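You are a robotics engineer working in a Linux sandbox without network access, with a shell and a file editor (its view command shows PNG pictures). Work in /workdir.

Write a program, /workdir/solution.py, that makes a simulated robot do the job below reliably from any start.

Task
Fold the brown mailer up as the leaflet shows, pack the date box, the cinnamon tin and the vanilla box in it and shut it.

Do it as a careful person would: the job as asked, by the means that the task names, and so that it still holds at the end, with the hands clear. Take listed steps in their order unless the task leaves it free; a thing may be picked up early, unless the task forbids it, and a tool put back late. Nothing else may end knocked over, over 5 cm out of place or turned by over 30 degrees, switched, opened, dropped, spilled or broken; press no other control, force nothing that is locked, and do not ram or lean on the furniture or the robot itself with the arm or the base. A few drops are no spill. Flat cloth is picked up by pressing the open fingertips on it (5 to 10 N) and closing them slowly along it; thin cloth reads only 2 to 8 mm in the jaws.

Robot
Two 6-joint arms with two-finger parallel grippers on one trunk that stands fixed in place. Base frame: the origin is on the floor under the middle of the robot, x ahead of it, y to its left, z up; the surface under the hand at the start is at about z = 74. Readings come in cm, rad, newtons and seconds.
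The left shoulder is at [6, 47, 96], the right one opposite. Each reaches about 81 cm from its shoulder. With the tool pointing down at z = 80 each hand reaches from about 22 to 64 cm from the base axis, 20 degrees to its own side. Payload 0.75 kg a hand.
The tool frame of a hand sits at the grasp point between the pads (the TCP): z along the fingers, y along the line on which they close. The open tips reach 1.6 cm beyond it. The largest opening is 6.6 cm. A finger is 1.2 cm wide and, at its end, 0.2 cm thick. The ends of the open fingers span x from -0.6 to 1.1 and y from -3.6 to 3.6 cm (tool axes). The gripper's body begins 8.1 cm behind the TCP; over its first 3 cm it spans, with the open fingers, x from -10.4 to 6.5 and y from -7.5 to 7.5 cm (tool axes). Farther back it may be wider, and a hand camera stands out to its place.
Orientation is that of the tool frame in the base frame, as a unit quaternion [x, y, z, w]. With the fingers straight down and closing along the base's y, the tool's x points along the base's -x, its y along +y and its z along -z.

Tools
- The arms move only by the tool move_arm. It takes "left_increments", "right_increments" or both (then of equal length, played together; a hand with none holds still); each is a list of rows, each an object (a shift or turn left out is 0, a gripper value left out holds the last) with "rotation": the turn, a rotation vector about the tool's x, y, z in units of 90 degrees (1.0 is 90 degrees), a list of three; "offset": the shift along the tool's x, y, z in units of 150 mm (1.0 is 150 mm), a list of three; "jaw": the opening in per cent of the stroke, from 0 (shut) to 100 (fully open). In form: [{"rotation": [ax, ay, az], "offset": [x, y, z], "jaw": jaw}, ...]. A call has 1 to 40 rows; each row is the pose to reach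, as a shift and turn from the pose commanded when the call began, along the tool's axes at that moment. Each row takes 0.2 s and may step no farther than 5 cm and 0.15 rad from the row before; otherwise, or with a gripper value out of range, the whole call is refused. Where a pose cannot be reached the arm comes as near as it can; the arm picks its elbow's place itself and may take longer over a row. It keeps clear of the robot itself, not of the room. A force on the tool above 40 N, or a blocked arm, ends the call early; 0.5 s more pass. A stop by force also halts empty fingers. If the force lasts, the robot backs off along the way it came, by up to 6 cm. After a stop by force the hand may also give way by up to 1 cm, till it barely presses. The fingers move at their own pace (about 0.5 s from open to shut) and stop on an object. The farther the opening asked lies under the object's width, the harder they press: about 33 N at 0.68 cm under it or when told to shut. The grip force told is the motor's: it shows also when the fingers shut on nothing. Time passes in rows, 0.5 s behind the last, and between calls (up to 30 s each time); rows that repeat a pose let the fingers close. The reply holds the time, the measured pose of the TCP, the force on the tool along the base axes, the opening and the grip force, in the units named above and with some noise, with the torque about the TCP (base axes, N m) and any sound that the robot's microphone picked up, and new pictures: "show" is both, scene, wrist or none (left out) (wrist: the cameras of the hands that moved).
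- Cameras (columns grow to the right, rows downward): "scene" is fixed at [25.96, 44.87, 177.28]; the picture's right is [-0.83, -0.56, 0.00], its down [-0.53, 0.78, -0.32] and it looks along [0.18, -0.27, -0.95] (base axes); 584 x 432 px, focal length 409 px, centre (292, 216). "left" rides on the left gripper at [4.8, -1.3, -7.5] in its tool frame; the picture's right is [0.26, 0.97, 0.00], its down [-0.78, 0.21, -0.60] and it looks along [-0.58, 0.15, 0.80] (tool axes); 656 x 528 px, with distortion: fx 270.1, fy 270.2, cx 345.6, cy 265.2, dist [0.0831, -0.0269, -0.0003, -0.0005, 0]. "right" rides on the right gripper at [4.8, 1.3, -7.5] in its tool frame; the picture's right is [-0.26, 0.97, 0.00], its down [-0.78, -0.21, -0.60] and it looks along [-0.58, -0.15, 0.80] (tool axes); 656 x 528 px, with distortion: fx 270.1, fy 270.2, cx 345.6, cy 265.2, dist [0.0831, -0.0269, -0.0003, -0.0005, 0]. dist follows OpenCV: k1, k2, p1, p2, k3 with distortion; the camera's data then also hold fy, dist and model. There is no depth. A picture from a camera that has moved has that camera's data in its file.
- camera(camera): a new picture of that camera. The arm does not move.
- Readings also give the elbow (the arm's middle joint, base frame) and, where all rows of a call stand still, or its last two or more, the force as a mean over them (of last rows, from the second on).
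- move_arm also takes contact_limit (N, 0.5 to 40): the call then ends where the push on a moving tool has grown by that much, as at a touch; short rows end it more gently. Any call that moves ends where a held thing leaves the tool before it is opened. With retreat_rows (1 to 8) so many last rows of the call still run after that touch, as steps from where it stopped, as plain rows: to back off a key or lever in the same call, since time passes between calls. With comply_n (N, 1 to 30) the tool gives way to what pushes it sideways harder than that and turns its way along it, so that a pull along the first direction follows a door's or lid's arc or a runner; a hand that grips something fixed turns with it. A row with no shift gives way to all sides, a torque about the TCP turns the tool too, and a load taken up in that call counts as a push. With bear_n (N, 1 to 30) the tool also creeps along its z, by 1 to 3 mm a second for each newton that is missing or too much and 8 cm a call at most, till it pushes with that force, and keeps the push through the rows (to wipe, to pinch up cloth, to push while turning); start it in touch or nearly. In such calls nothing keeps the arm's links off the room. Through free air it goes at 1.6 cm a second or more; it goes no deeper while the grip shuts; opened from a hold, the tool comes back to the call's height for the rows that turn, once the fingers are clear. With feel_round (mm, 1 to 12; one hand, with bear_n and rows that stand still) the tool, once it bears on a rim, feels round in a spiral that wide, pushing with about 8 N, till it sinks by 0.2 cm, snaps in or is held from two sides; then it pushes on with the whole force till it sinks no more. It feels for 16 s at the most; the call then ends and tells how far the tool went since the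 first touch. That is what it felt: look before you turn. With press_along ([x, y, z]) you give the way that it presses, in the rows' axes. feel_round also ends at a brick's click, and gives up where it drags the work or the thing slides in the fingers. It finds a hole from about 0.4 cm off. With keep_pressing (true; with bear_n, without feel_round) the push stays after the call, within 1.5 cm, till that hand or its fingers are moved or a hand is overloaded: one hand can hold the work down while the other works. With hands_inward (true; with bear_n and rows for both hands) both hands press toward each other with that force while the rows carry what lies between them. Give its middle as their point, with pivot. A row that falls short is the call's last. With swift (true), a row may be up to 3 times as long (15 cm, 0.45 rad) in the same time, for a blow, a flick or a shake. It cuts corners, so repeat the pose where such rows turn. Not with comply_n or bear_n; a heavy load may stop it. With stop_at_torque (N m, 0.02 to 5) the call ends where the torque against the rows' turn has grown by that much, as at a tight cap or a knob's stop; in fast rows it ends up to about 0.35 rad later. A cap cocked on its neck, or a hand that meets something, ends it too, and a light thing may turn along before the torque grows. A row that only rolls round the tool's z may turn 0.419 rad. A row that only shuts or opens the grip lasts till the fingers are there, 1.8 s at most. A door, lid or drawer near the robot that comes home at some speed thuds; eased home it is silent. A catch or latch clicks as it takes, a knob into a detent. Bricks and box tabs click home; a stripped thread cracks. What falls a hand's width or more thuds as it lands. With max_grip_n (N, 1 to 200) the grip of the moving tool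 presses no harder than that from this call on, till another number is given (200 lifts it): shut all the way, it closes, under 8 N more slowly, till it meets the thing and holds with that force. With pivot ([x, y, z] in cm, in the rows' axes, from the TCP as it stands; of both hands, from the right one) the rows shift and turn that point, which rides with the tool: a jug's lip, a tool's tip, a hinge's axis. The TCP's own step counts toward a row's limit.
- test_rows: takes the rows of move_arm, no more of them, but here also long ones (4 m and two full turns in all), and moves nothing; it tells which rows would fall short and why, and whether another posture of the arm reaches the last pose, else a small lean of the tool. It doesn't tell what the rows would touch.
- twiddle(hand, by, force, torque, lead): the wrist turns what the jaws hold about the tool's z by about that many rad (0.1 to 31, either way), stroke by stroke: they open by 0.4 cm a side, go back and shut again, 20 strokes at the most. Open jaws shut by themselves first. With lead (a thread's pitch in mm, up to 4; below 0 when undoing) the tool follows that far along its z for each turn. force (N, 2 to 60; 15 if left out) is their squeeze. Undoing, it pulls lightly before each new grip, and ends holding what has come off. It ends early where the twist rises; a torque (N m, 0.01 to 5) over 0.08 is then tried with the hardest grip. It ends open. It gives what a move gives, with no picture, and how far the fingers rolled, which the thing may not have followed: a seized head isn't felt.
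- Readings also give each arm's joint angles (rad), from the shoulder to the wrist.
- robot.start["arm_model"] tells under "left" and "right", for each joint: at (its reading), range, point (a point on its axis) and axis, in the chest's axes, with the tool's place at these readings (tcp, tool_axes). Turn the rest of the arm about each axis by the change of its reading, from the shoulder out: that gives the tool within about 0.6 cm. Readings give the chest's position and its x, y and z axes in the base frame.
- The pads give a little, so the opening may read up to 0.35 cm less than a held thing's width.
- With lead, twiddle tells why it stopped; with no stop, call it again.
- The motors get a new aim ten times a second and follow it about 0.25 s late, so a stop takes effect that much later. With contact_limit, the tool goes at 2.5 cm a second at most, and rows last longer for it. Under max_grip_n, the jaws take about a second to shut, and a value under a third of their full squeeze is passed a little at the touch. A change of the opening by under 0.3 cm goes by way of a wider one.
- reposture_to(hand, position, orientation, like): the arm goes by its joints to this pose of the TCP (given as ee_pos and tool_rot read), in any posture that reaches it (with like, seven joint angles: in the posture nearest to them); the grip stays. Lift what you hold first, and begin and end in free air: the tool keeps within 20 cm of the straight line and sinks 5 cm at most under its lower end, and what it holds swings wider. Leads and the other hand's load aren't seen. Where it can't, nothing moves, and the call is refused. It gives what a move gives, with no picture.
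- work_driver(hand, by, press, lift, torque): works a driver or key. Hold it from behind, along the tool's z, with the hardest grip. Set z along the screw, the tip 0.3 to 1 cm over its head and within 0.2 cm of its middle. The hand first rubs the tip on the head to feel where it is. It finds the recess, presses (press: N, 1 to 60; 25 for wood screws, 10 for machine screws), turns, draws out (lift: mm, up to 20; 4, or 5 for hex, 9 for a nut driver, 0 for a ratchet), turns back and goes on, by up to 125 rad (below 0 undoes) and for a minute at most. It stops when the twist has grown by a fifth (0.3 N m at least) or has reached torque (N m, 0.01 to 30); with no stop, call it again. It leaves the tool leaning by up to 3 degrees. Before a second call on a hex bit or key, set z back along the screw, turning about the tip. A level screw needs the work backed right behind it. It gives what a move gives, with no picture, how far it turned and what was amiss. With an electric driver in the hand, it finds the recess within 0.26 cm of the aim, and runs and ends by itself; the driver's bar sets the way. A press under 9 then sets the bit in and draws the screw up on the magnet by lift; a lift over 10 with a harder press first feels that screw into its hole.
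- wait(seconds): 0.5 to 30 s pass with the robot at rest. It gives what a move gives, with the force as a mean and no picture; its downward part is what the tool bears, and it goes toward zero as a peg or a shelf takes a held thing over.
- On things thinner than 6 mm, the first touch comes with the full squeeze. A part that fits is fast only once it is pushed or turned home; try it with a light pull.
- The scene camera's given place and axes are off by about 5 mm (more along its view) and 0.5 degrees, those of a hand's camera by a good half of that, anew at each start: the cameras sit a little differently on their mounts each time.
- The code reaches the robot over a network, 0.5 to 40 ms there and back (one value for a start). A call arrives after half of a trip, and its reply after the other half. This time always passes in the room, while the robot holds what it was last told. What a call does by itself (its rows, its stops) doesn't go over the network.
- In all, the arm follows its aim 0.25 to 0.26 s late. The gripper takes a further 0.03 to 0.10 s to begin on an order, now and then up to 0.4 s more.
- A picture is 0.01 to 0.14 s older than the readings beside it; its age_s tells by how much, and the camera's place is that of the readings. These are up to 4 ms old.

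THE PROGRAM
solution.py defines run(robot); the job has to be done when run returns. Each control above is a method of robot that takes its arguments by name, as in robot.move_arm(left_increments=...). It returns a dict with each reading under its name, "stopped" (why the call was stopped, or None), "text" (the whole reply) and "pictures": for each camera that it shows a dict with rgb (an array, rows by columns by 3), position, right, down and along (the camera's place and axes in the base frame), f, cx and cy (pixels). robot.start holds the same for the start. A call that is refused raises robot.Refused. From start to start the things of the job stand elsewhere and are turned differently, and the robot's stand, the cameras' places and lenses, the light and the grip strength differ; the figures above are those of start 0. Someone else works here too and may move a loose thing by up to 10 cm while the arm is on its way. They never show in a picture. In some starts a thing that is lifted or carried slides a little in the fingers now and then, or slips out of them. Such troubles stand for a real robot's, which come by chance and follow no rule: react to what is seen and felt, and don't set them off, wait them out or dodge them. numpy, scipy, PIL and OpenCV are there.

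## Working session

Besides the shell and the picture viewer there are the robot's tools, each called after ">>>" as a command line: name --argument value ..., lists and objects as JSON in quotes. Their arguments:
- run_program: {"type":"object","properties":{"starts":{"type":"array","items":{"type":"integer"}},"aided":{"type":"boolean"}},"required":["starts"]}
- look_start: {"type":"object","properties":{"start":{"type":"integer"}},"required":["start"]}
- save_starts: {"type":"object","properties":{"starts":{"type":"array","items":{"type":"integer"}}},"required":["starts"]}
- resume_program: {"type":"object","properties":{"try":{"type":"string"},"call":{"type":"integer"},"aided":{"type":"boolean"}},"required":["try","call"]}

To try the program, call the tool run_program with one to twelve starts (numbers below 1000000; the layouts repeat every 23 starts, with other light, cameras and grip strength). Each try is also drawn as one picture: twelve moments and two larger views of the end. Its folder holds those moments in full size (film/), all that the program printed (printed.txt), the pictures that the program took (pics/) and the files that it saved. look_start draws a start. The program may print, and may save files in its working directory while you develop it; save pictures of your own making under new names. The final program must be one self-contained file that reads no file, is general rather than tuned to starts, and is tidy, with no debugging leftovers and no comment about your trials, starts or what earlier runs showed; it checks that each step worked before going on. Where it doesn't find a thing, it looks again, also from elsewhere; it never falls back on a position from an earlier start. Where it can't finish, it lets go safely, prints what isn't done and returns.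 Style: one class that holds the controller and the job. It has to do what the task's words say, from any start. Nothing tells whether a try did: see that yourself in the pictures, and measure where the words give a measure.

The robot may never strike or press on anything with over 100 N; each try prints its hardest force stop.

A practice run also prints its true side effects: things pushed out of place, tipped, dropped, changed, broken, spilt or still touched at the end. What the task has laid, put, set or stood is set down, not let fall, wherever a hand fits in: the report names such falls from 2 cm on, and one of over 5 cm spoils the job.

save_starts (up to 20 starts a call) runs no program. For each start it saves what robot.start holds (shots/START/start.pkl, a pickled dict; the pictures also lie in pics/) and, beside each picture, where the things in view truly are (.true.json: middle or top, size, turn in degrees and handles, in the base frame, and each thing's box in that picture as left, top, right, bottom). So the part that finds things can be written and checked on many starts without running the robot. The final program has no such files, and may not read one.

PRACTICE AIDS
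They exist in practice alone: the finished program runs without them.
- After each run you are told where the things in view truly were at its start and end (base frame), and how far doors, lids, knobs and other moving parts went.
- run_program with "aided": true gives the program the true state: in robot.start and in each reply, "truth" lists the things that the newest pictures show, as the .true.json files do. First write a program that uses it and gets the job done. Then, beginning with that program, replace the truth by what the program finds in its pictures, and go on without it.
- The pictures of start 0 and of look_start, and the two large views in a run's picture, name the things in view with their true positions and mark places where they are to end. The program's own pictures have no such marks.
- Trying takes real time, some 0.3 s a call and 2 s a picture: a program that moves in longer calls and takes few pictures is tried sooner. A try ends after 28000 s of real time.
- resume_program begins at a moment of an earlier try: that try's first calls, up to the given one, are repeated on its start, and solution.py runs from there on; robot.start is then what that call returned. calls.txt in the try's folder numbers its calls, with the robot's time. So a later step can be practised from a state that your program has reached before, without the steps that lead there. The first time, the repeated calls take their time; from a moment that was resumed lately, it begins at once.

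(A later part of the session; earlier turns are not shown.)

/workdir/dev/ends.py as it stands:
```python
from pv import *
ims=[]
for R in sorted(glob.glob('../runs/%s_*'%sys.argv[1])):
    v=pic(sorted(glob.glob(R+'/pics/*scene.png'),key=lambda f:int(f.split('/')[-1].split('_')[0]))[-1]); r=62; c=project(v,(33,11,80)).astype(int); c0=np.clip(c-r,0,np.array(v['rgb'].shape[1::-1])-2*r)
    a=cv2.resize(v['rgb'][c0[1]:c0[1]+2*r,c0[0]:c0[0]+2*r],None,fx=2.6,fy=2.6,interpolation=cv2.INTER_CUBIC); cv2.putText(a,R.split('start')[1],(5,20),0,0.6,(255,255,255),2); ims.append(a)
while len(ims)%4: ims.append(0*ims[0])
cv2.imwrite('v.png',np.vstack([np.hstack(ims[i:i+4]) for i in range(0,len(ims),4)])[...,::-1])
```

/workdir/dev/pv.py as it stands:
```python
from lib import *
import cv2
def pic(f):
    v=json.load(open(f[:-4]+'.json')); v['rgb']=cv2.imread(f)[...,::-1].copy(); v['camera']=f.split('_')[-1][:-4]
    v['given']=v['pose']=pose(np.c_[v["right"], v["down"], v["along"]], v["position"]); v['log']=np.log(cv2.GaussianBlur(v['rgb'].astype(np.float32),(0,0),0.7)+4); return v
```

```bash
cd /workdir/dev && OMP_NUM_THREADS=1 python3 ends.py 089; ls ../runs/089_start312 ../runs/089_start312/pics | head -150; wc -l ../src/*
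```

```text
../runs/089_start312:
calls.txt
film
film.png
pics
printed.txt
solution.py

../runs/089_start312/pics:
000_left.json
000_left.png
000_right.json
000_right.png
000_scene.json
000_scene.png
007_scene.json
007_scene.png
010_left.json
010_left.png
014_left.json
014_left.png
019_left.json
019_left.png
023_left.json
023_left.png
027_left.json
027_left.png
030_left.json
030_left.png
034_left.json
034_left.png
040_right.json
040_right.png
042_right.json
042_right.png
045_right.json
045_right.png
049_right.json
049_right.png
053_right.json
053_right.png
055_right.json
055_right.png
060_right.json
060_right.png
065_scene.json
065_scene.png
066_scene.json
066_scene.png
070_scene.json
070_scene.png
077_scene.json
077_scene.png
100_scene.json
100_scene.png
126_scene.json
126_scene.png
127_scene.json
127_scene.png
131_scene.json
131_scene.png
138_scene.json
138_scene.png
139_scene.json
139_scene.png
163_scene.json
163_scene.png
164_scene.json
164_scene.png
169_scene.json
169_scene.png
175_scene.json
175_scene.png
176_scene.json
176_scene.png
201_scene.json
201_scene.png
202_scene.json
202_scene.png
206_scene.json
206_scene.png
212_scene.json
212_scene.png
213_scene.json
213_scene.png
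236_scene.json
236_scene.png
237_scene.json
237_scene.png
241_scene.json
241_scene.png
247_scene.json
247_scene.png
248_scene.json
248_scene.png
271_scene.json
271_scene.png
272_scene.json
272_scene.png
276_scene.json
276_scene.png
283_scene.json
283_scene.png
296_scene.json
296_scene.png
319_scene.json
319_scene.png
320_scene.json
320_scene.png
324_scene.json
324_scene.png
330_scene.json
330_scene.png
331_scene.json
331_scene.png
   274 ../src/p0_head.py
   205 ../src/p1_arm.py
   158 ../src/p2_see.py
   213 ../src/p3_way.py
   261 ../src/p4_track.py
   178 ../src/p5_fold.py
   199 ../src/p6_work.py
   704 ../src/p7_job.py
     4 ../src/p9_run.py
  2196 total
```

View /workdir/runs/089_start312/film.png

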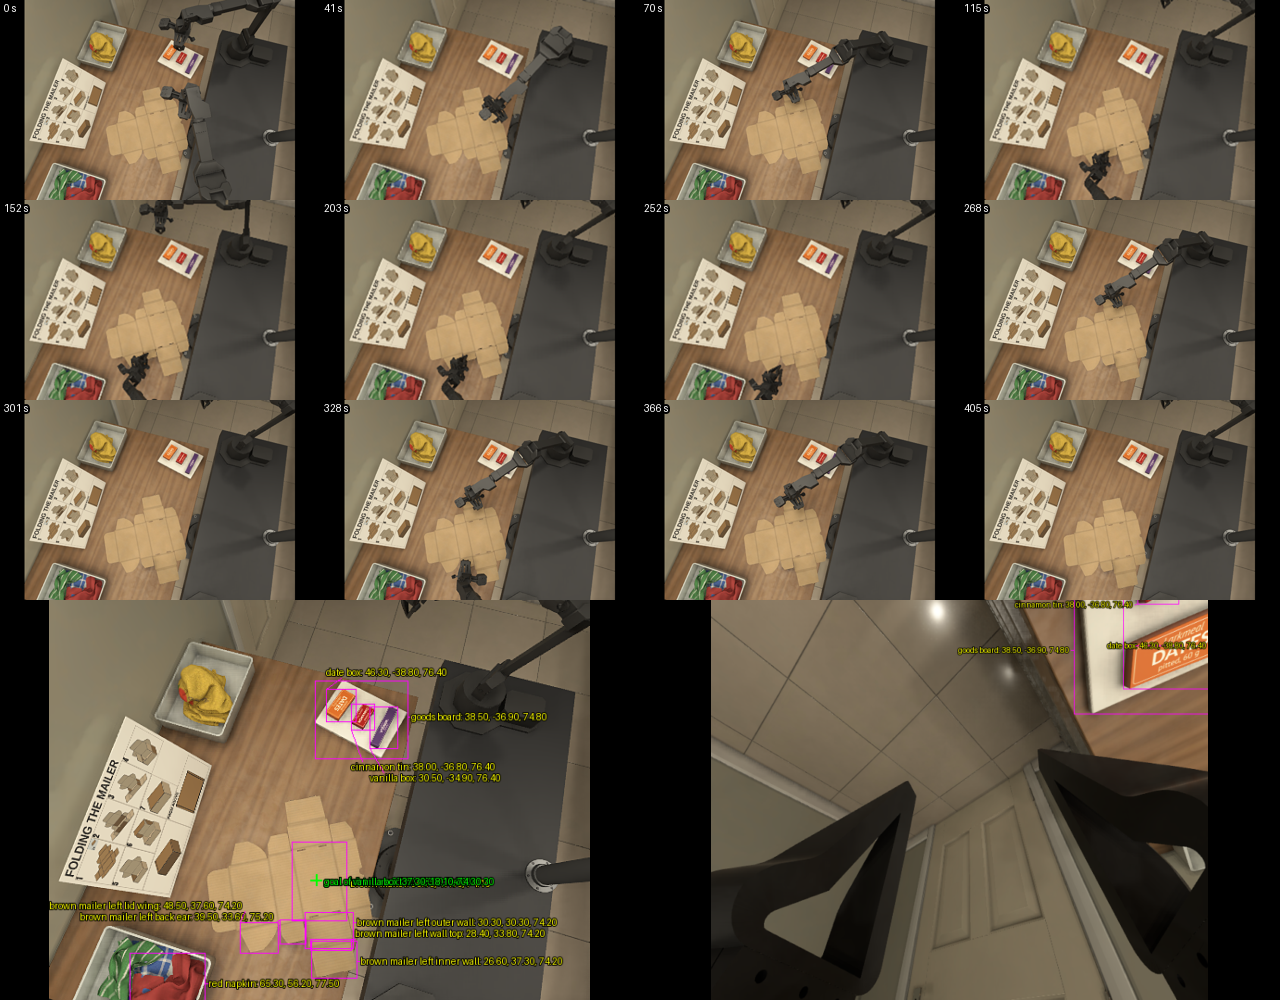

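View /workdir/dev/v.png

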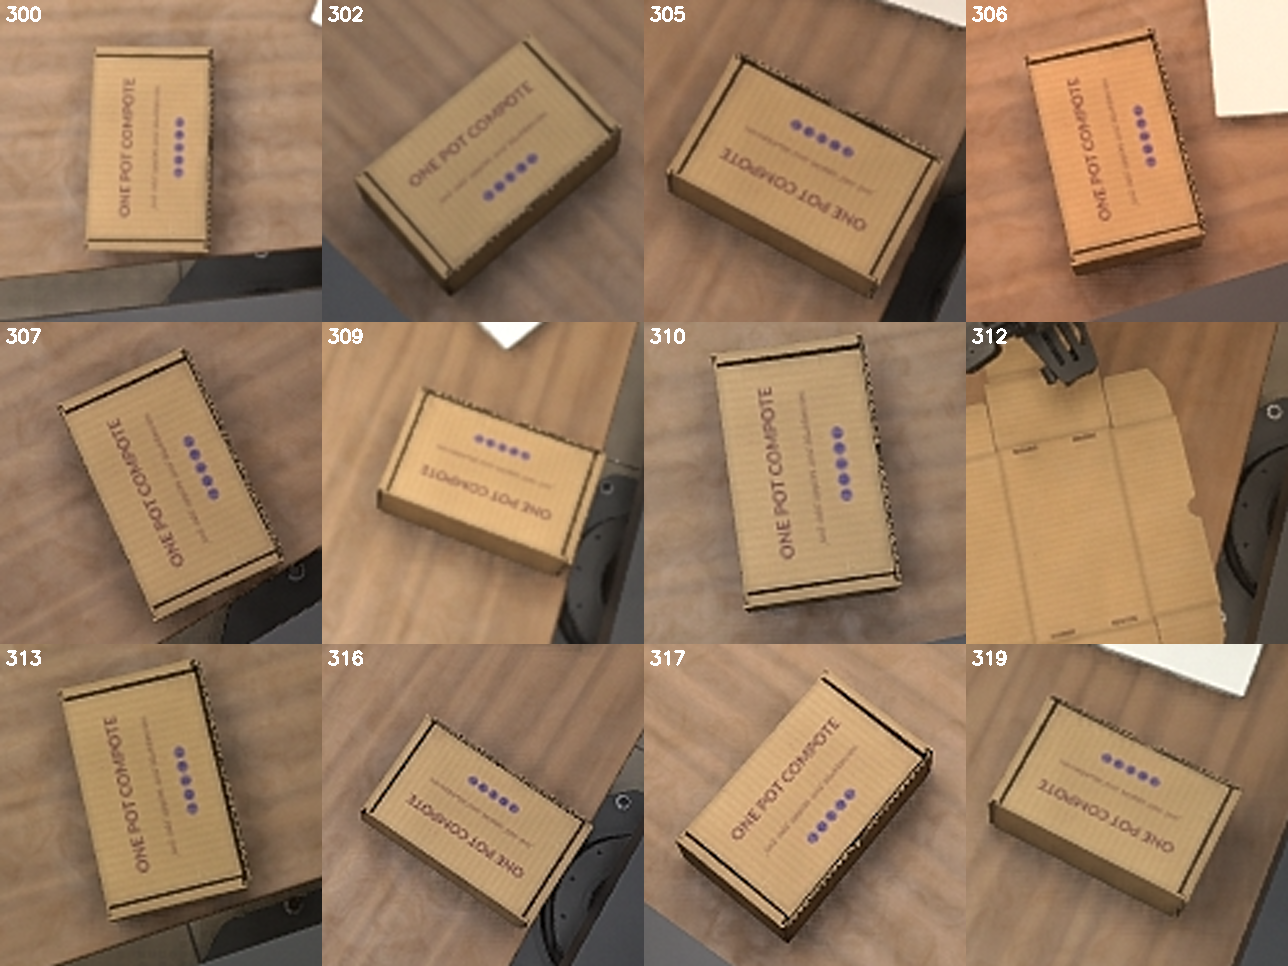

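```bash
cd /workdir && cat src/p6_work.py; cat src/p0_head.py
```

```text
    # ------------------------------------------------------------------------------ pinching and pushing

    def pinch_plans(self, name, spots, headings, then=(), opening=5.0, rolls=(90, -90)):
        """Ways to take a panel that stands free between the fingers, and then to take it through states."""
        for heading, spot, roll in itertools.product(headings, spots, rolls):
            pinch = self.pinch_pose(spot, heading, roll)
            there = self.panel(name) @ pinch
            steps = [(there @ shift((0, 0, -back)), opening, {}) for back in (7, 3.5, 0)]
            yield {"steps": steps + self.held_steps(name, pinch, [{}, *then]), "touch": self.neighbours(name)}

    def neighbours(self, name):
        """A panel and those that go on from it in its plane."""
        return [name] + [other for other, (parent, *_) in PANELS.items()
                         if parent == name and abs(self.folds[other]) < 30
                         or other == PANELS[name][0] and abs(self.folds[name]) < 30]

    def holding_steps(self, hand, name, states):
        """The steps that take the panel which a hand holds through states."""
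        return self.held_steps(name, np.linalg.inv(self.panel(name)) @ self.aimed(hand), states)

    def against(self, name, state, frame, jaw, face=-1):
        """The tool's pose, shifted till the fingers just touch a panel's outer face (or, with 1, its inner one)."""
        panel, half = self.panel(name, state), FINE_FINGER[0] + (0, jaw / 2, 0)
        points = place(np.linalg.inv(panel) @ frame, np.vstack([half, half * (1, -1, 1)]))
        gap = (face * (points[over_panel(name, points), 2] - CARD / 2)).min(initial=9) - CARD / 2
        return shift(-face * gap * panel[:3, 2]) @ frame

    def push_plans(self, name, spots, states, facings, force, off=1.5, also=(), jaw=0):
        """Ways to take a panel through states with the fingertips on its outer face, on one spot or on one for each
        state. Facings are the tool's heading, tilt and roll in the mailer's frame, evenly spread over the states."""
        states = [dict(state, push=force * (k > 0) * self.panel(name, state)[:3, 2]) for k, state in enumerate(states)]
        spots = np.broadcast_to(spots, (len(states), 2))
        for course in facings:
            along = np.linspace(0, len(course) - 1, len(states))
            course = [np.interp(along, range(len(part)), part) for part in zip(*course)]
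            frames = [pose((self.box @ tool((0, 0, 0), *facing))[:3, :3], place(self.panel(name, state), (*spot, 0)))
                      for state, spot, *facing in zip(states, spots, *course)]
            steps = [(self.against(name, state, frame @ shift(-TIP), jaw), jaw, state)
                     for frame, state in zip(frames, states)]
            near = shift(-off * self.panel(name, states[0])[:3, 2]) @ steps[0][0]
            yield {"steps": [(near @ shift((0, 0, -5)), jaw, {}), (near, jaw, {})] + steps, "touch": [name, *also]}

    def ear_push_plans(self, side, wall):
        """Ways to push an ear in, well past a right angle, with the hand's camera turned away from the wing. On the
        back ear the fingers begin low down, or they would push the wall over and the ear would dig into the side."""
        ear, sign = f"{side} {wall} ear", 1 if wall == "back" else -1
        inward, toward = 90 + 90 * SIDE[side], -SIDE[side] * sign
        tilts, last, roll, lowest = ((45, 54), 30, 180, 8.3) if sign > 0 else ((35, 35), 15, -90 * SIDE[side], 10.2)
        facings = [((inward + toward * first, tilts[0], roll), (inward + toward * last, tilts[1], roll))
                   for first in (-10, 3, 14, 25)]
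        angles = np.linspace(self.folds[ear], 149, 9)
        spots = [(14.6 * SIDE[side], sign * np.interp(angle, (40, 130), (lowest, 10.2))) for angle in angles]
        return self.push_plans(ear, spots, [{ear: angle} for angle in angles], facings, 2.0)

    def righting_plans(self):
        """Ways to push the back wall up by the lid, in small steps."""
        states = [{"back": angle} for angle in np.arange(min(self.folds["back"], UPRIGHT) - 3, UPRIGHT + 3, 1.5)]
        facings = [[facing] for facing in itertools.product((-40, -25, -15), (50, 35), (90, 180))]
        return self.push_plans("lid", (-8.2, 16), states, facings, 1.0, also=["left wing", "back"])

    def roll_plans(self, side):
        """Ways to stand a side's outer wall up, to roll its inner wall over and to squeeze the two together.
        The leading finger does both; if the side is curled already, the trailing finger raises it."""
        sign, (outer, top, inner) = SIDE[side], side_creases(side)
        rolled = min((self.folds[top] + self.folds[inner]) / 2, 60)
        curled = rolled > 25
        states = [{outer: angle, top: rolled, inner: rolled} for angle in np.linspace(self.folds[outer], 90, 5)]
        states += [{outer: 90, top: angle, inner: angle} for angle in (*np.linspace(rolled, 70, 8)[1:], 80, 90)]
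        touch = [outer, top, inner, f"{side} front ear", f"{side} back ear"]
        for skew in (12, 16, 9):
            steps = []
            for k, state in enumerate(states):
                wall, flap = self.panel(outer, state), self.panel(inner, state)
                facing = wall @ self.pinch_pose((0, 0), 90 + sign * (90 - skew), -90)
                leading = np.sign(facing[:3, 1] @ wall[:3, 2]) / 2
                spot = place(flap, (22.8 * sign, ROLL_AT, 0))
                height, _, across = place(np.linalg.inv(wall), spot)
                spare = 0.2 if curled else np.interp(state[top], (45, 55, 80), (9, 1.5, 0))
                jaw = min(STROKE * min(k / 4 + curled, 1), across + spare)
                frame = pose(facing[:3, :3], spot) @ shift(-TIP - (0, leading * jaw, 0))
                if curled and (k < 5 or abs(height) > 16.6):
                    jaw, leaning = 5.2, turn(wall[:3, 1], 15 * sign) @ facing
                    spot = place(wall, (16.2 * sign, ROLL_AT, 0))
                    frame = pose(leaning[:3, :3], spot) @ shift((0, leading * jaw, 0) - TIP)
                elif state[top] < 30:
                    frame = self.against(inner, state, frame, jaw)
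                steps.append((frame, jaw, dict(state, push=2.5 * (state[top] < 70 and not curled) * flap[:3, 2])))
            near = shift(-(0.8 * self.panel(outer) if curled else 1.5 * self.panel(inner))[:3, 2]) @ steps[0][0]
            yield {"steps": [(frame, steps[0][1], {}) for frame in (near @ shift((0, 0, -5)), near)] + steps,
                   "touch": touch, "avoid": [name for name in PANELS if name not in touch + self.moved_by(["lid"])],
                   "later": [self.straddling(side, steps[-1][0], 3.6, 0.9, lean) for lean in (4, -17)]}

    def straddling(self, side, upright, height, gap, lean=0):
        """The tool's pose, leaning from an upright one, with a side wall between fingers that are this far apart."""
        sign, foot = SIDE[side], place(self.box, (10.47 * SIDE[side], ROLL_AT, height))
        inward = -sign * np.sign(upright[:3, 1] @ self.box[:3, 0])
        frame = pose(upright[:3, :3], foot) @ shift((0, inward * gap / 2, 0) - TIP)
        return turn(self.box[:3, 1], sign * lean, foot) @ frame

    def flap_plans(self, side, resting):
        """Ways to scoop up a side's flap while the mailer is lifted, and to raise it once the mailer rests again."""
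        sign, outer, inner = SIDE[side], f"{side} outer", f"{side} inner"
        for angle, entry, roll in itertools.product((45, 55), (0, 15, -15), (90, -90)):
            pinch = self.pinch_pose((22.5 * sign, -2.5), 90 + 90 * sign + entry, roll)
            under = shift((STROKE - CARD) / 2 * UP) @ pinch
            steps = self.scoop_steps(inner, pinch, 3.0, {outer: angle})[:3]
            tip = TIP - (0, np.sign(steps[0][0][2, 1]) * STROKE / 2, 0)
            for raised in np.arange(5, 86, 10):
                state = {**(resting if raised > 20 else {}), outer: raised}
                frame = self.panel(inner, {**state, outer: max(raised, angle)}) @ under
                spot = place(self.panel(inner, state), (sign * np.interp(raised, (0, angle), (24.3, 22.5)), -2.5, 0))
                steps.append((pose(frame[:3, :3], spot) @ shift(-tip), STROKE, state))
            yield {"steps": steps, "touch": [outer, f"{side} top", inner]}

    @staticmethod
    def creased(angle):
        """The back wall folded forward, with its ears bent out of the side walls' way."""
        ears = np.interp(angle, (100, 150), (0, -55))
        return {"back": angle, "left back ear": ears, "right back ear": ears}

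    def ramp_plans(self):
        """Ways to hold the right fingers where the right back ear comes down on them and is bent back."""
        ear, last = "right back ear", self.creased(CREASE)
        for tilt, heading, roll in itertools.product((60, 55, 64), (180, 165, 195), (180, 0)):
            facing = self.box @ tool((0, 0, 0), heading, tilt, roll)
            frame = pose(facing[:3, :3], place(self.panel(ear, last), (13.3, 10.4, CARD))) @ shift(-TIP)
            frame = self.against(ear, last, frame, 0, 1)
            steps = [(frame, 0, self.creased(angle)) for angle in np.linspace(90, CREASE, 12)]
            yield {"steps": [(frame @ shift((0, 0, -6)), 0, {})] + steps, "touch": [ear, "right outer"]}

    def wall_plans(self, side):
        """Ways to take a side's double wall between the fingers, from above."""
        for roll, tilt in itertools.product((180, 0) if side == "right" else (180,), (0, 8, -8, 16)):
            grip = self.box @ tool((9.98 * SIDE[side], -1, 3.6), 90, tilt, roll)
            yield {"steps": [(grip @ shift((0, 0, -back)), 4, {}) for back in (8.5, 4.5, 0)] + [(grip, 0, {})],
                   "touch": [f"{side} {name}" for name in SIDE_PANELS if name != "wing"]}

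    def berths(self, name):
        """Where a good's foot may be set down in the mailer. The hand fits in only with its fingers closing along
        the mailer, so the wide goods lie across; the long one lies along on top, and is leaned to get it there."""
        length, width, _ = GOODS[name]
        height = CARD + sum(GOODS[other][2] for other in self.packed)
        if lies_across(name):
            spots = [shift((0, 0.3 + part * (11.2 - length), height)) @ turn(UP, 90) for part in (0, -0.2, -0.45, 0.2)]
        else:
            leaning = turn((1, 0, 0), 20, (0, -width / 2, 0))
            spots = [shift((u, v, height)) @ leaning for u in (0, 0.5, -0.5) for v in (0, -0.5, 0.5)]
        return [self.box @ spot @ turn(UP, flip) for spot in spots for flip in (0, 180)]

    def setting_plans(self, name, in_hand):
        """Ways to set a good down in the mailer, given its pose in the tool's frame."""
        for berth in self.berths(name):
            setting = berth @ np.linalg.inv(in_hand)
            over = shift((TABLE + 10 - berth[2, 3]) * UP) @ setting
            way = shift(-7 * self.box[:3, 1]) @ over, over, shift(UP) @ setting, setting
            yield {"steps": [(frame, GOODS[name][1] + 0.6, {}) for frame in way]}

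    def taking_plans(self, name):
        """Ways to take a good from where it lies, in a grip with which it can be set down in the mailer."""
        opening = min(GOODS[name][1] + 2.4, STROKE)
        grips = ((25, 0.9), (25, 0), (30, 0.9), (20, 0)) if lies_across(name) else ((0, 0), (12, 0), (24, 0))
        for tilt, ahead in grips:
            grip = tool((ahead, 0, 0.55), 0, tilt, 180)
            if next(self.vetted("right", self.setting_plans(name, np.linalg.inv(grip)), margin=0.1), None):
                for flip in (0, 180):
                    taking = self.goods[name] @ turn(UP, flip) @ grip
                    yield {"steps": [(shift(rise * UP) @ taking, opening, {}) for rise in (8.5, 2.5, 0)],
                           "in hand": np.linalg.inv(grip)}

    def closing_states(self):
        """The lid is pushed a little and the flap is bent in; then the lid comes down, with the flap well behind the
        front wall. A lid that has been down before is pushed farther, or it would not back the flap."""
        lids = (*np.linspace(np.interp(self.folds["lid"], (0, 25, 35), (7, 40, 49)), 50, 7), 55, 60, 66, 74, 82, 90)
        flaps = np.interp(lids, (7, 50, 58, 66, 74, 90), (106, 124, 124, 114, 106, 90))
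        bending = np.linspace((lids[0], self.folds["flap"]), (lids[0], flaps[0]), 5)[:-1]
        return [{"lid": lid, "flap": flap} for lid, flap in (*bending, *zip(lids, flaps))]

    def lid_plans(self, states):
        """Ways to push the lid down through states."""
        first = 70 - 0.5 * max(states[0]["lid"] - 7, 0)
        facings = [((heading, first, roll), (heading, 20, roll)) for heading in (-90, -80, -100) for roll in (180, 0)]
        return self.push_plans("lid", (0, 22.5), states, facings, 2.0, 2.5, also=["flap"], jaw=5)

    def tuck_plans(self, states):
        """Ways to bend the flap down with a level finger laid over its edge, to keep it bent with the fingertip and to
        guide it down behind the front wall."""
        slopes = np.radians([min(state["lid"] + state["flap"], 100) for state in states])
        spots = np.c_[np.zeros(14), 32.2 - 2.1 * np.sin(slopes) + 0.8 * np.cos(slopes) - np.r_[np.zeros(12), 0.5, 1.1]]
        tilts = np.interp([state["lid"] for state in states], (7, 36), (88, 72))
        for heading, roll, less in itertools.product((85, 70), (0, 180), (0, 8)):
            facings = np.c_[np.full(14, heading), tilts - less, np.full(14, roll)]
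            yield from self.push_plans("flap", spots, states, [facings], 2.0)

    def squaring_plans(self):
        """Ways to push the front wall upright from outside."""
        facings = [[facing] for facing in itertools.product((90, 70), (60, 50, 70), (0, 180))]
        states = [{"front": angle} for angle in (82, 87, 91)]
        return self.push_plans("front", (3, -11.8), states, facings, 3.0, also=["lid", "flap"])
"""Folds a roll-end mailer from its flat blank, packs three goods in it and shuts it.

Lengths are in cm and poses are 4 x 4 matrices. The mailer's frame lies on the table under the middle of
its floor: u runs to its right, v toward its lid.
"""
import contextlib
import functools
import itertools
import re

import cv2
import numpy as np
from scipy.ndimage import map_coordinates
from scipy.optimize import least_squares
from scipy.spatial import ConvexHull, cKDTree
from scipy.spatial.distance import cdist
from scipy.spatial.transform import Rotation

HANDS = ("left", "right")
SIDE = {"left": -1, "right": 1}
OTHER = {"left": "right", "right": "left"}
TABLE = 74.0
STAND_FRONT, STAND_BOTTOM, STAND_TOP = 17.7, 77.1, 83.5
UP = np.array([0.0, 0.0, 1.0])

# The arm: links, joint ranges, stiffness (N m per rad) and friction (rad); sag and further friction
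# grow with the lever (cm) that the hand's weight has on a joint.
UPPER_ARM, FOREARM, HAND_LENGTH = np.array([5.956, 0.0, 30.0]), 30.0, 19.97
LOW = np.array([-3.0, -1.77, 0.35, -3.0, -1.79, -3.0])
HIGH = np.array([3.0, 1.19, 3.05, 3.0, 2.15, 3.0])
STIFFNESS = np.array([70.0, 240.0, 240.0, 60.0, 110.0, 50.0])
FRICTION = np.radians([0.22, 0.12, 0.26, 0.15, 0.08, 0.25])
SAG_PER_LEVER, FRICTION_PER_LEVER = np.radians(0.021), np.radians(0.008)
STROKE = 6.6
CREASE, UPRIGHT, LEANING, ROLL_AT = 176, 86, 74, -1.5
EAR, RAISED_EAR = "left back ear", 8
ATTEMPTS = 7
HANGING, ROCKED = (0, 4), (8, 4)
TIP = np.array([0.4, 0.0, 1.6])

# The outline of the open fingers' ends as the left hand's camera sees it, in the plane of the tips.
FINGER_OUTLINES = ([(-1.37, -3.78), (-0.12, -3.33), (0.92, -3.33), (0.59, -4.28)],
                   [(0.59, 4.53), (0.89, 3.28), (-0.12, 3.28), (-1.44, 4.16)])

# The goods in the order of stacking, with their sizes.
GOODS = {"date box": (10.5, 5.0, 1.7), "cinnamon tin": (8.0, 4.5, 1.6), "vanilla box": (15.0, 3.0, 1.6)}
BOARD, BASKET = 1.6, 6.5

# The blank's red, green and blue to a camera without a colour cast, as logarithms over that of its green.
CARD_TINT = np.array([0.17, 0, -0.27])

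# Where the mailer stands (x, y, heading) for each part of the work.
LIFTING, CREASING, ROCKING = (35, 25, -68), (41, 26.5, -109), (35.5, 23, -100)
FIRST_SIDE, SECOND_SIDE, PACKING = (38.5, 23, -90), (35, 18, 64), (33, 11, -5)
PRESS_SPOTS = {"right outer": (14, 0), "left outer": (-14, 0), "right inner": (21, 0), "left inner": (-21, 0),
               "floor": (0, -2), "front": (0, -9), "lid": (0, 20)}
ASIDE = sorted(itertools.product((0, 2, -2, 4, -4, -5.5), (0, 1, -1.5, 2, 3, -3, 4, -4.5, 5, 6, 7.5),
                                 (0, -6, 6, -12, -18)), key=lambda way: np.linalg.norm(way * np.array([1.5, 1, 0.4])))
SLIPS = ((0, 0, 0), (0.7, 1.2, -4), (0.3, 1.2, 4))
BOWS = ((0, 0), (3, 0), (-2, 1.5), (0, 4), (5, 5), (-4, 4), (0, 9), (8, 0), (6, 10), (-4, 12))

# The blank: the right half of its outline, and its panels as parent, crease point, outward way and shape.
CARD = 0.3
HALF_OUTLINE = [(1.3, -13.45), (10, -13.45), (10.1, -13.3), (13.4, -13.15), (15.75, -11.7), (15.75, -6.65),
                (15.5, -6.45), (15.5, -6.15), (17.63, -6.15), (17.63, -5.85), (25.5, -5.55), (25.5, 5.55),
                (17.63, 5.85), (17.63, 6.15), (15.5, 6.15), (15.5, 6.45), (15.75, 6.65), (15.75, 11.7),
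                (13.4, 13.15), (10, 13.35), (9.3, 13.6), (10.5, 13.9), (12, 14.8), (14, 16.7), (15.65, 18.9),
                (15.65, 22.5), (9.3, 24.8), (9.3, 25.39), (8.8, 25.39), (8.8, 30.4), (8.3, 31.65), (7, 32.2),
                (0, 32.2)]
PANELS = {
    "floor": (None, (0, 0), (1, 0), [(-10.32, -6.15), (10.32, -6.15), (10.32, 6.15), (-10.32, 6.15)]),
    "front": ("floor", (0, -6.15), (0, -1), [(-10, -13.45), (10, -13.45), (10, -6.15), (-10, -6.15)]),
    "back": ("floor", (0, 6.15), (0, 1), [(-10, 6.15), (10, 6.15), (10, 13.48), (-10, 13.48)]),
    "lid": ("back", (0, 13.48), (0, 1), [(-9.3, 13.48), (9.3, 13.48), (9.3, 25.39), (-9.3, 25.39)]),
    "flap": ("lid", (0, 25.39), (0, 1), [(-8.8, 25.39), (8.8, 25.39), (8.8, 30.4), (8.3, 31.65), (7, 32.2),
                                         (-7, 32.2), (-8.3, 31.65), (-8.8, 30.4)]),
}
SIDE_PANELS = {
    "front ear": ("front", 10.0, [(10, -13.3), (13.4, -13.15), (15.75, -11.7), (15.75, -6.5), (10, -6.45)]),
    "back ear": ("back", 10.0, [(10, 6.45), (15.75, 6.5), (15.75, 11.7), (13.4, 13.15), (10, 13.3)]),
    "outer": ("floor", 10.32, [(10.32, -6.15), (17.63, -6.15), (17.63, 6.15), (10.32, 6.15)]),
    "top": ("outer", 17.63, [(17.63, -5.85), (18.31, -5.85), (18.31, 5.85), (17.63, 5.85)]),
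    "inner": ("top", 18.31, [(18.31, -5.85), (25.5, -5.55), (25.5, 5.55), (18.31, 5.85)]),
    "wing": ("lid", 9.17, [(9.17, 13.6), (10.5, 13.9), (12, 14.8), (14, 16.7), (15.65, 18.9), (15.65, 22.5),
                           (9.17, 24.8)]),
}
PANELS.update({
    f"{side} {name}": (f"{side} {parent}" if parent in SIDE_PANELS else parent, (sign * crease, 0), (sign, 0),
                       [(sign * u, v) for u, v in shape[::sign]])
    for side, sign in SIDE.items() for name, (parent, crease, shape) in SIDE_PANELS.items()})


def require(condition, otherwise):
    if not condition:
        raise RuntimeError(otherwise)


def unit(vector):
    vector = np.asarray(vector, float)
    return vector / np.linalg.norm(vector, axis=-1, keepdims=True)


def pose(rotation=np.eye(3), position=(0, 0, 0)):
    matrix = np.eye(4)
    matrix[:3, :3], matrix[:3, 3] = rotation, position
    return matrix


def turn(axis, degrees, point=(0, 0, 0)):
    """The turn about an axis through a point."""
    rotation = cv2.Rodrigues(unit(axis) * np.radians(degrees))[0]
    return pose(rotation, point - rotation @ point)


def shift(vector):
    return pose(position=vector)


def nudge(six):
    """The pose given by three shifts and a rotation vector."""
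    return pose(cv2.Rodrigues(np.array(six[3:], float))[0], six[:3])


def on_table(x, y, yaw):
    return nudge(np.array([x, y, TABLE, 0, 0, yaw]))


def footing(frame):
    """The x, y and heading (rad) of a pose."""
    return np.array([*frame[:2, 3], np.arctan2(frame[1, 0], frame[0, 0])])


def place(frame, points):
    return np.asarray(points, float) @ frame[:3, :3].T + frame[:3, 3]


def rocked(box, angle):
    """The mailer's pose when it is rocked back about its back crease."""
    return box @ turn((1, 0, 0), -angle, (0, 6.15, 0))


def tool(point, heading, tilt, roll=0.0, tip=TIP):
    """The tool pose with `tip` at `point`: the fingers point `tilt` degrees from straight down toward
    `heading`; without roll they close level, and the camera is on the side that the hand leans to."""
    frame = turn(UP, heading) @ turn((0, 1, 0), 180 - tilt) @ turn(UP, roll)
    return shift(point) @ frame @ shift(-np.asarray(tip))


def between(start, end, step=2.5, angle=0.1):
    """Evenly spaced poses after `start` up to `end`."""
    spin = Rotation.from_matrix(start[:3, :3].T @ end[:3, :3]).as_rotvec()
    way = end[:3, 3] - start[:3, 3]
    count = int(max(np.linalg.norm(way) / step, np.linalg.norm(spin) / angle)) + 1
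    return [pose(start[:3, :3] @ Rotation.from_rotvec(spin * part).as_matrix(), start[:3, 3] + way * part)
            for part in np.arange(1, count + 1) / count]


def about_z(angle):
    cos, sin = np.cos(angle), np.sin(angle)
    return np.array([[cos, -sin, 0], [sin, cos, 0], [0, 0, 1]])


def about_y(angle):
    cos, sin = np.cos(angle), np.sin(angle)
    return np.array([[cos, 0, sin], [0, 1, 0], [-sin, 0, cos]])


def along_edges(corners, step, shortest=1.0):
    """Points along a counter-clockwise line of corners, with the outward normals there."""
    points, normals = [], []
    for a, b in zip(np.array(corners[:-1], float), np.array(corners[1:], float)):
        length = np.linalg.norm(b - a)
        if length >= shortest:
            count = max(round(length / step), 1)
            points += [a + (b - a) * (k + 1) / (count + 1) for k in range(count)]
            normals += [np.array([b[1] - a[1], a[0] - b[0]]) / length] * count
    return np.c_[points, np.zeros(len(points))], np.c_[normals, np.zeros(len(points))]


@functools.lru_cache(4096)
def hinge(crease, way, degrees):
    return turn((way[1], -way[0], 0), degrees, (*crease, CARD / 2))


def side_creases(side):
    return [f"{side} {name}" for name in ("outer", "top", "inner")]


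def panel_frames(folds):
    """Where each panel of the flat blank goes when the creases stand at these angles (degrees)."""
    frames = {None: np.eye(4)}
    for name, (parent, crease, way, _) in PANELS.items():
        frames[name] = frames[parent] @ hinge(crease, way, folds.get(name, 0.0))
    return frames


def scatter(shape, step=1.3):
    """Points on the rim and all over the face of a flat panel."""
    rim = along_edges(shape + shape[:1], step, 0.1)[0][:, :2]
    grid = np.mgrid[-27:27:step, -15:33:step].reshape(2, -1).T
    face = [point for point in grid if cv2.pointPolygonTest(np.float32(shape), tuple(point), False) > 0]
    points = np.vstack([shape, rim, *face])
    return np.c_[points, np.full(len(points), CARD / 2)]


PANEL_CORNERS = {name: np.c_[panel[3], np.full(len(panel[3]), CARD / 2)] for name, panel in PANELS.items()}
PANEL_POINTS = {name: scatter(panel[3]) for name, panel in PANELS.items()}
PANEL_RIMS = {name: ConvexHull(panel[3]).equations for name, panel in PANELS.items()}


def apart(first, second):
    """How far the floor's corners lie apart between two poses of the mailer."""
    return np.linalg.norm(place(first - second, PANEL_CORNERS["floor"]), axis=1).max()


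def over_panel(name, points, margin=0.0):
    """Which points of the blank's drawing lie over a panel."""
    return (points[..., :2] @ PANEL_RIMS[name][:, :2].T + PANEL_RIMS[name][:, 2]).max(-1) < margin


def solid(near, far, slices=4):
    """A tapered box between two rectangles (z, x from, x to, y from, y to): points in it, and its planes."""
    points = np.array([(x, y, z) for z, x0, x1, y0, y1 in np.linspace(near, far, slices)
                       for x in np.linspace(x0, x1, 3) for y in np.linspace(y0, y1, 3)])
    return points, np.unique(ConvexHull(points).equations.round(6), axis=0)


# One half of the hand in the tool's frame: a finger (from its pad), the rail, two cameras and the motor.
FINGER, FINE_FINGER = (solid((1.6, -0.12, 0.92, 0, 0.15), (-8.1, -2.2, 2.6, 0, 4.2), slices) for slices in (4, 50))
PALM = [solid((-8.1, -2, 2, -1, 7.5), (-10.5, -2, 2, -1, 7.5)),
        solid((-7, 3.5, 6.5, -1, 3), (-10, 1, 6.5, -1, 3)),
        solid((-9, -10.4, -4.5, -1, 2.5), (-14.5, -10.4, -1, -1, 2.5)),
        solid((-10.5, -3.3, 3.3, -1, 3.3), (-23, -3.5, 3.5, -1, 3.5))]
ARM_RADIUS, BODY_RADIUS = 4.5, 11.5
NOTHING = np.zeros((0, 4))


def pushing(steps, force):
    """The steps of a plan with another push."""
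    return [(frame, jaw, dict(state, push=force)) for frame, jaw, state in steps]


def balls(points, radius=0.0):
    return np.c_[points, np.full(len(points), radius)]


def lies_across(name):
    """Whether a good is short enough to lie across the mailer."""
    return GOODS[name][0] < 11


def good_points(name):
    """Points on a good's foot and top."""
    return np.mgrid[-0.5:0.5:7j, -0.5:0.5:3j, 0:2].reshape(3, -1).T * GOODS[name]


def project(view, points):
    """Pixels of points in a view: a picture with its camera's pose under "pose"."""
    local = (np.asarray(points, float) - view["pose"][:3, 3]) @ view["pose"][:3, :3]
    x, y = np.moveaxis(local[..., :2] / np.maximum(local[..., 2:], 1e-3), -1, 0)
    k1, k2 = view.get("dist", (0, 0))[:2]
    square = np.minimum(x * x + y * y, 3.0)
    scale = 1 + k1 * square + k2 * square ** 2
    return np.stack([view["f"] * x * scale + view["cx"], view.get("fy", view["f"]) * y * scale + view["cy"]], -1)


def sample(image, pixels, order=1):
    return map_coordinates(image, [pixels[..., 1], pixels[..., 0]], order=order, output=np.float32)


def outlines_of(mask):
    return cv2.findContours(mask, cv2.RETR_EXTERNAL, cv2.CHAIN_APPROX_NONE)[0]
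```

```bash
cd /workdir && cat src/p3_way.py; cat dev/fr.py
```

```text
    # ------------------------------------------------------------------------------------ keeping clear

    def arm_points(self, hand, q, jaw):
        """The fingers, the rest of the hand and the arm's links, as balls."""
        frame, joints, _ = self.links(hand, q)
        fingers, palm = (place(frame, np.vstack([half, half * (1, -1, 1)]))
                         for half in (FINGER[0] + (0, jaw / 2, 0), np.vstack([part[0] for part in PALM])))
        links = np.vstack([np.linspace(joints[3], joints[2], 8), np.linspace(joints[2], joints[0], 8)])
        return balls(fingers), balls(palm), balls(links, ARM_RADIUS)

    def panel(self, name, state={}):
        """Where a panel of the blank's drawing is. A state may name other folds and another place of the box."""
        return state.get("box", self.box) @ panel_frames({**self.folds, **state})[name]

    def card_points(self, state={}, names=PANELS):
        """Points all over these panels of the mailer."""
        if self.box is None or not names:
            return NOTHING
        box, frames = state.get("box", self.box), panel_frames({**self.folds, **state})
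        points = np.vstack([place(box @ frames[name], PANEL_POINTS[name]) for name in names])
        return balls(points, CARD / 2 - self.slack)

    def assume(self, state):
        """Takes a state as the mailer's present one."""
        self.box = state.get("box", self.box)
        self.folds = {name: state.get(name, angle) for name, angle in self.folds.items()}

    @contextlib.contextmanager
    def imagining(self, state):
        """Takes a state as the mailer's for a while."""
        before = dict(self.folds, box=self.box)
        self.assume(state)
        try:
            yield
        finally:
            self.assume(before)

    def surroundings(self, hand):
        """All that a hand must keep off besides the mailer."""
        other = OTHER[hand]
        return np.vstack([self.clutter, *self.arm_points(other, self.aim[other], self.jaw[other])])

    def clearance(self, hand, q, jaw, things, touched=NOTHING):
        """How near (cm) the arm comes to the table, the stand and things; the fingers may meet `touched`."""
        frame = self.forward(hand, q)

        def gap(others, solids, inner):
            local = (others[:, :3] - frame[:3, 3]) @ frame[:3, :3]
            near = np.abs(local + (0, 0, 10)).max(1) < 22
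            local = local[near]
            local[:, 1] = np.abs(local[:, 1]) - inner
            return min(((planes[:, :3] @ local.T + planes[:, 3:]).max(0) - others[near, 3]).min(initial=9)
                       for _, planes in solids)

        fingers, palm, links = self.arm_points(hand, q, jaw)
        body = balls(self.shoulder[hand] - np.outer((0, 5, 10), UP), BODY_RADIUS)
        everything = np.vstack([things, touched])
        parts = np.vstack([fingers, palm, links[:12]])
        stand = np.hypot(np.maximum(parts[:, 0] - STAND_FRONT, 0), np.maximum(parts[:, 2] - STAND_TOP, 0))
        tall = everything[everything[:, 2] + everything[:, 3] > links[:, 2].min() - 9]
        arm = cdist(links[:, :3], tall[:, :3]) - tall[:, 3] - ARM_RADIUS
        return min(gap(things, [FINGER], jaw / 2), gap(everything, PALM, 0), 5 * gap(body, PALM, 0), arm.min(initial=9),
                   (stand - parts[:, 3]).min() - 0.5, palm[:, 2].min() - TABLE, links[:, 2].min() - ARM_RADIUS - TABLE,
                   fingers[:, 2].min() - TABLE + 3 * (len(touched) > 0))

    def travel(self, hand, goal):
        """Takes the arm to these joint angles by a way that is clear."""
        things, start = np.vstack([self.surroundings(hand), self.card_points()]), self.aim[hand]

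        def room(q):
            gap = self.clearance(hand, q, self.jaw[hand], things)
            if hand == "right" and self.load:
                points = place(self.forward(hand, q) @ self.load["in hand"], good_points(self.load["name"]))
                gap = min(gap, (cdist(points, things[:, :3]) - things[:, 3]).min() - 0.5, points[:, 2].min() - TABLE)
            return gap

        def clear(a, b):
            for q in np.linspace(a, b, int(np.abs(b - a).max() / 0.05) + 2):
                margins = [end + 4 * np.abs(q - at).max() for end, at in zip(ends, (start, goal))]
                if room(q) < min(2.5, *margins):
                    return False
            return True

        ends = [room(q) - 0.3 for q in (start, goal)]
        raised = [[q - (0, lift, 0, 0, 0, 0) for q in (start, goal)] for lift in (0.15, 0.3, 0.5, 0.8)]
        routes = [[]] + [route for pair in raised for route in (pair[:1], pair[1:], pair)]
        chance = np.random.default_rng(0)
        routes += [[np.clip(q + chance.normal(0, (0.25, 0.25, 0.3, 0.5, 0.5, 0.5)), LOW + 0.1, HIGH - 0.1)
                    for q in raised[k % 4]] for k in range(300)]
        for route in routes:
            stops = [self.aim[hand], *route, goal]
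            if all(q[1] > -0.85 for q in route) and all(clear(a, b) for a, b in zip(stops, stops[1:])):
                with contextlib.suppress(self.robot.Refused):
                    for q in stops[1:]:
                        self.swing(hand, q)
                    return
        raise RuntimeError(f"the {hand} arm has no clear way")

    def card_gap(self, state):
        """How near (cm) the mailer comes to the stand and to other things; below 0 it reaches into the goods' board."""
        points, sides = self.card_points(state)[:, :3], ConvexHull(self.board).equations
        stand = np.hypot(np.maximum(points[:, 0] - STAND_FRONT, 0),
                         np.maximum(np.maximum(points[:, 2] - STAND_TOP, STAND_BOTTOM - points[:, 2]), 0))
        board = (points[points[:, 2] < TABLE + BOARD, :2] @ sides[:, :2].T + sides[:, 2]).max(1)
        things = cKDTree(points).query(self.clutter[:, :3], distance_upper_bound=9)[0]
        return np.r_[stand, board[board < 0], things].min()

    def vetted(self, hand, plans, things=None, margin=0.8):
        """Those plans that the arm can follow clear of everything, each with its joint angles. A plan has "steps":
        a tool pose, an opening and the mailer's state. It may name the panels that the fingers "touch" and those
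        to "avoid" (else all others), joint angles that it goes on "from", and poses to be in reach "later"."""
        things = self.surroundings(hand) if things is None else things
        for plan in plans:
            path, jaws, states = zip(*plan["steps"])
            touch = plan.get("touch", ())
            rest = plan.get("avoid", [name for name in PANELS if name not in touch])
            if "from" in plan:
                chains = [self.track(hand, plan["from"], path, 99, 9)[1:]]
            else:
                chains = [self.track(hand, q, path[1:], 99, 9) for q in self.postures(hand, path[0])
                          if self.leeway(q[None]) > 0.03]
            chains = [chain for chain in chains if self.leeway(chain) > 0.03
                      and self.leeway(self.track(hand, chain[-1], plan.get("later", ()), 5, 0.25)) > 0.03]
            chains.sort(key=lambda chain: 0.02 * np.abs(chain[0] - self.aim[hand]).sum() - min(self.leeway(chain), 0.3))
            for chain in chains:
                if all(self.clearance(hand, q, jaw, np.vstack([things, self.card_points(state, rest)]),
                                      self.card_points(state, touch)) > margin
                       for q, jaw, state in list(zip(chain, jaws, states))[::-1]):
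                    yield dict(plan, chain=chain, path=path)
                    break

    def feasible(self, hand, plans, margin):
        """The first plan that the arm could follow with the other arm out of the way, or None."""
        return next(self.vetted(hand, plans, self.clutter, margin), None)

    def approach(self, hand, plans, things=None):
        """Goes to the start of the first plan that the arm can follow, and returns it."""
        for plan in self.vetted(hand, plans, things):
            self.travel(hand, plan["chain"][0])
            return plan
        raise RuntimeError(f"the {hand} hand cannot get to its work")

    @staticmethod
    def stay_at(frame):
        """The plan of being at a pose with open fingers."""
        return {"steps": [(frame, STROKE, {})]}

    def follow(self, hand, steps, **options):
        self.follow_all({hand: steps}, **options)

    def follow_all(self, plans, **options):
        """Takes one hand or both through steps of their plans."""
        self.worked.update(name for steps in plans.values() for _, _, state in steps for name in state)
        self.drive({hand: [(frame, state.get("push", np.zeros(3)), jaw) for frame, jaw, state in steps]
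                    for hand, steps in plans.items()}, **options)
        for steps in plans.values():
            self.assume(steps[-1][2])

    def bearing(self, hand, point):
        """The heading (degrees) from the shoulder to a point."""
        x, y, _ = point - self.shoulder[hand]
        return np.degrees(np.arctan2(y, x))

    def park(self, hand):
        """Takes the hand aside, out of the scene camera's view of the work."""
        self.approach(hand, [self.stay_at(tool((32, -60 * SIDE[hand], TABLE + 26), -25 * SIDE[hand], 5))])

    # ------------------------------------------------------------------------------------ calibration

    def viewpoints(self, hand, target, roll, tilt, height):
        """Tool poses from which the hand's camera looks at a point on the table, or as near it as it can."""
        axis = np.array([-0.58, -0.15 * SIDE[hand], 0.8])
        home = unit((self.shoulder[hand] - target) * (1, 1, 0))
        for back in (0, 5, 10, 15, 20, -6, -12):
            for swerve in (0, 25, -25):
                frame = tool(target + back * home + height * UP, self.bearing(hand, target) + swerve, tilt, roll)
                eye, sight = place(frame, (4.8, 0, -7.5)), frame[:3, :3] @ axis
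                seen = eye + sight * (eye[2] - TABLE) / max(-sight[2], 0.6)
                yield self.stay_at(shift((target + back * home - seen) * (1, 1, 0)) @ frame)

    def calibrate(self):
        """Learns where hands and cameras truly are from pictures of the flat blank."""
        stations = ((0, 0, 16, 4), (75, 20, 12, 8), (0, 25, 12, 14), (-75, 35, 10, 0), (-70, 0, 16, 12),
                    (0, -15, 12, -3), (90, 45, 12, 2))
        for hand in HANDS:
            self.move(hand, jaw=STROKE)
            self.park(hand)
        sightings, fingers = [self.find_blank()], []
        for hand in HANDS:
            views = []
            for roll, tilt, height, v in stations:
                try:
                    self.approach(hand, self.viewpoints(hand, place(self.box, (0, v, 0)), roll, tilt, height))
                except RuntimeError:
                    continue
                views.append(self.look(hand))
                yaw = footing(self.box)[2]
                frame = self.search_blank(views[-1], self.box[:2, 3], 8, yaw + np.radians(np.arange(-12, 13, 2)))
                match = self.fit_blank(views[-1], frame, np.array([1, 1, 1, 0.05, 0.05, 0.05]))[1]
                if len(match[0]) > 60:
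                    sightings.append((views[-1], match))
            require(len(views) > 2, f"the {hand} hand cannot get over the blank")
            fingers.append((views[0], self.match_fingers(views)))
            self.park(hand)
        before = self.box
        sightings.append(self.find_blank())
        require(np.abs(place(self.box - before, PANEL_POINTS["lid"])).max() < 0.5, "the blank has been moved")
        require(self.adjust(sightings, fingers) < 1.2, "the cameras do not agree")
        for view, _ in fingers:
            self.balance(view)
        self.find_fixtures(self.posed(sightings[-1][0]))
        self.find_goods()

# rebuild a state from a final run's pictures
from pv import *
from ov import draw,crop
def setup(run,i):
    R=run+'/pics/'; m=walker(i); m.R=R; S=sorted(glob.glob(R+'*scene.png'))
    m.look=lambda c:pic(S[2]); v,_=m.find_blank(); m.find_fixtures(v); MailerPacker.find_goods(m); return m
def see(m,n,*a,**k):
    v=pic(m.R+'%03d_scene.png'%n); m.look=lambda c:v; m.assume(m.fit_mailer(v,a,**k)); print(n,'(%.1f %.1f %.0f)'%(*m.box[:2,3],yaw_of(m.box)),{k:round(x) for k,x in m.folds.items() if abs(x)>0.5},'gap %.1f'%m.card_gap({})); return v
def put(m,hand,frame,jaw=0):
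    q=max(m.postures(hand,frame),key=lambda q:m.leeway(q[None])); m.aim[hand]=q; m.sent[hand]=m.forward(hand,q); m.jaw[hand]=jaw
def B(x,y,h): return on_table(x,y,np.radians(h))
```

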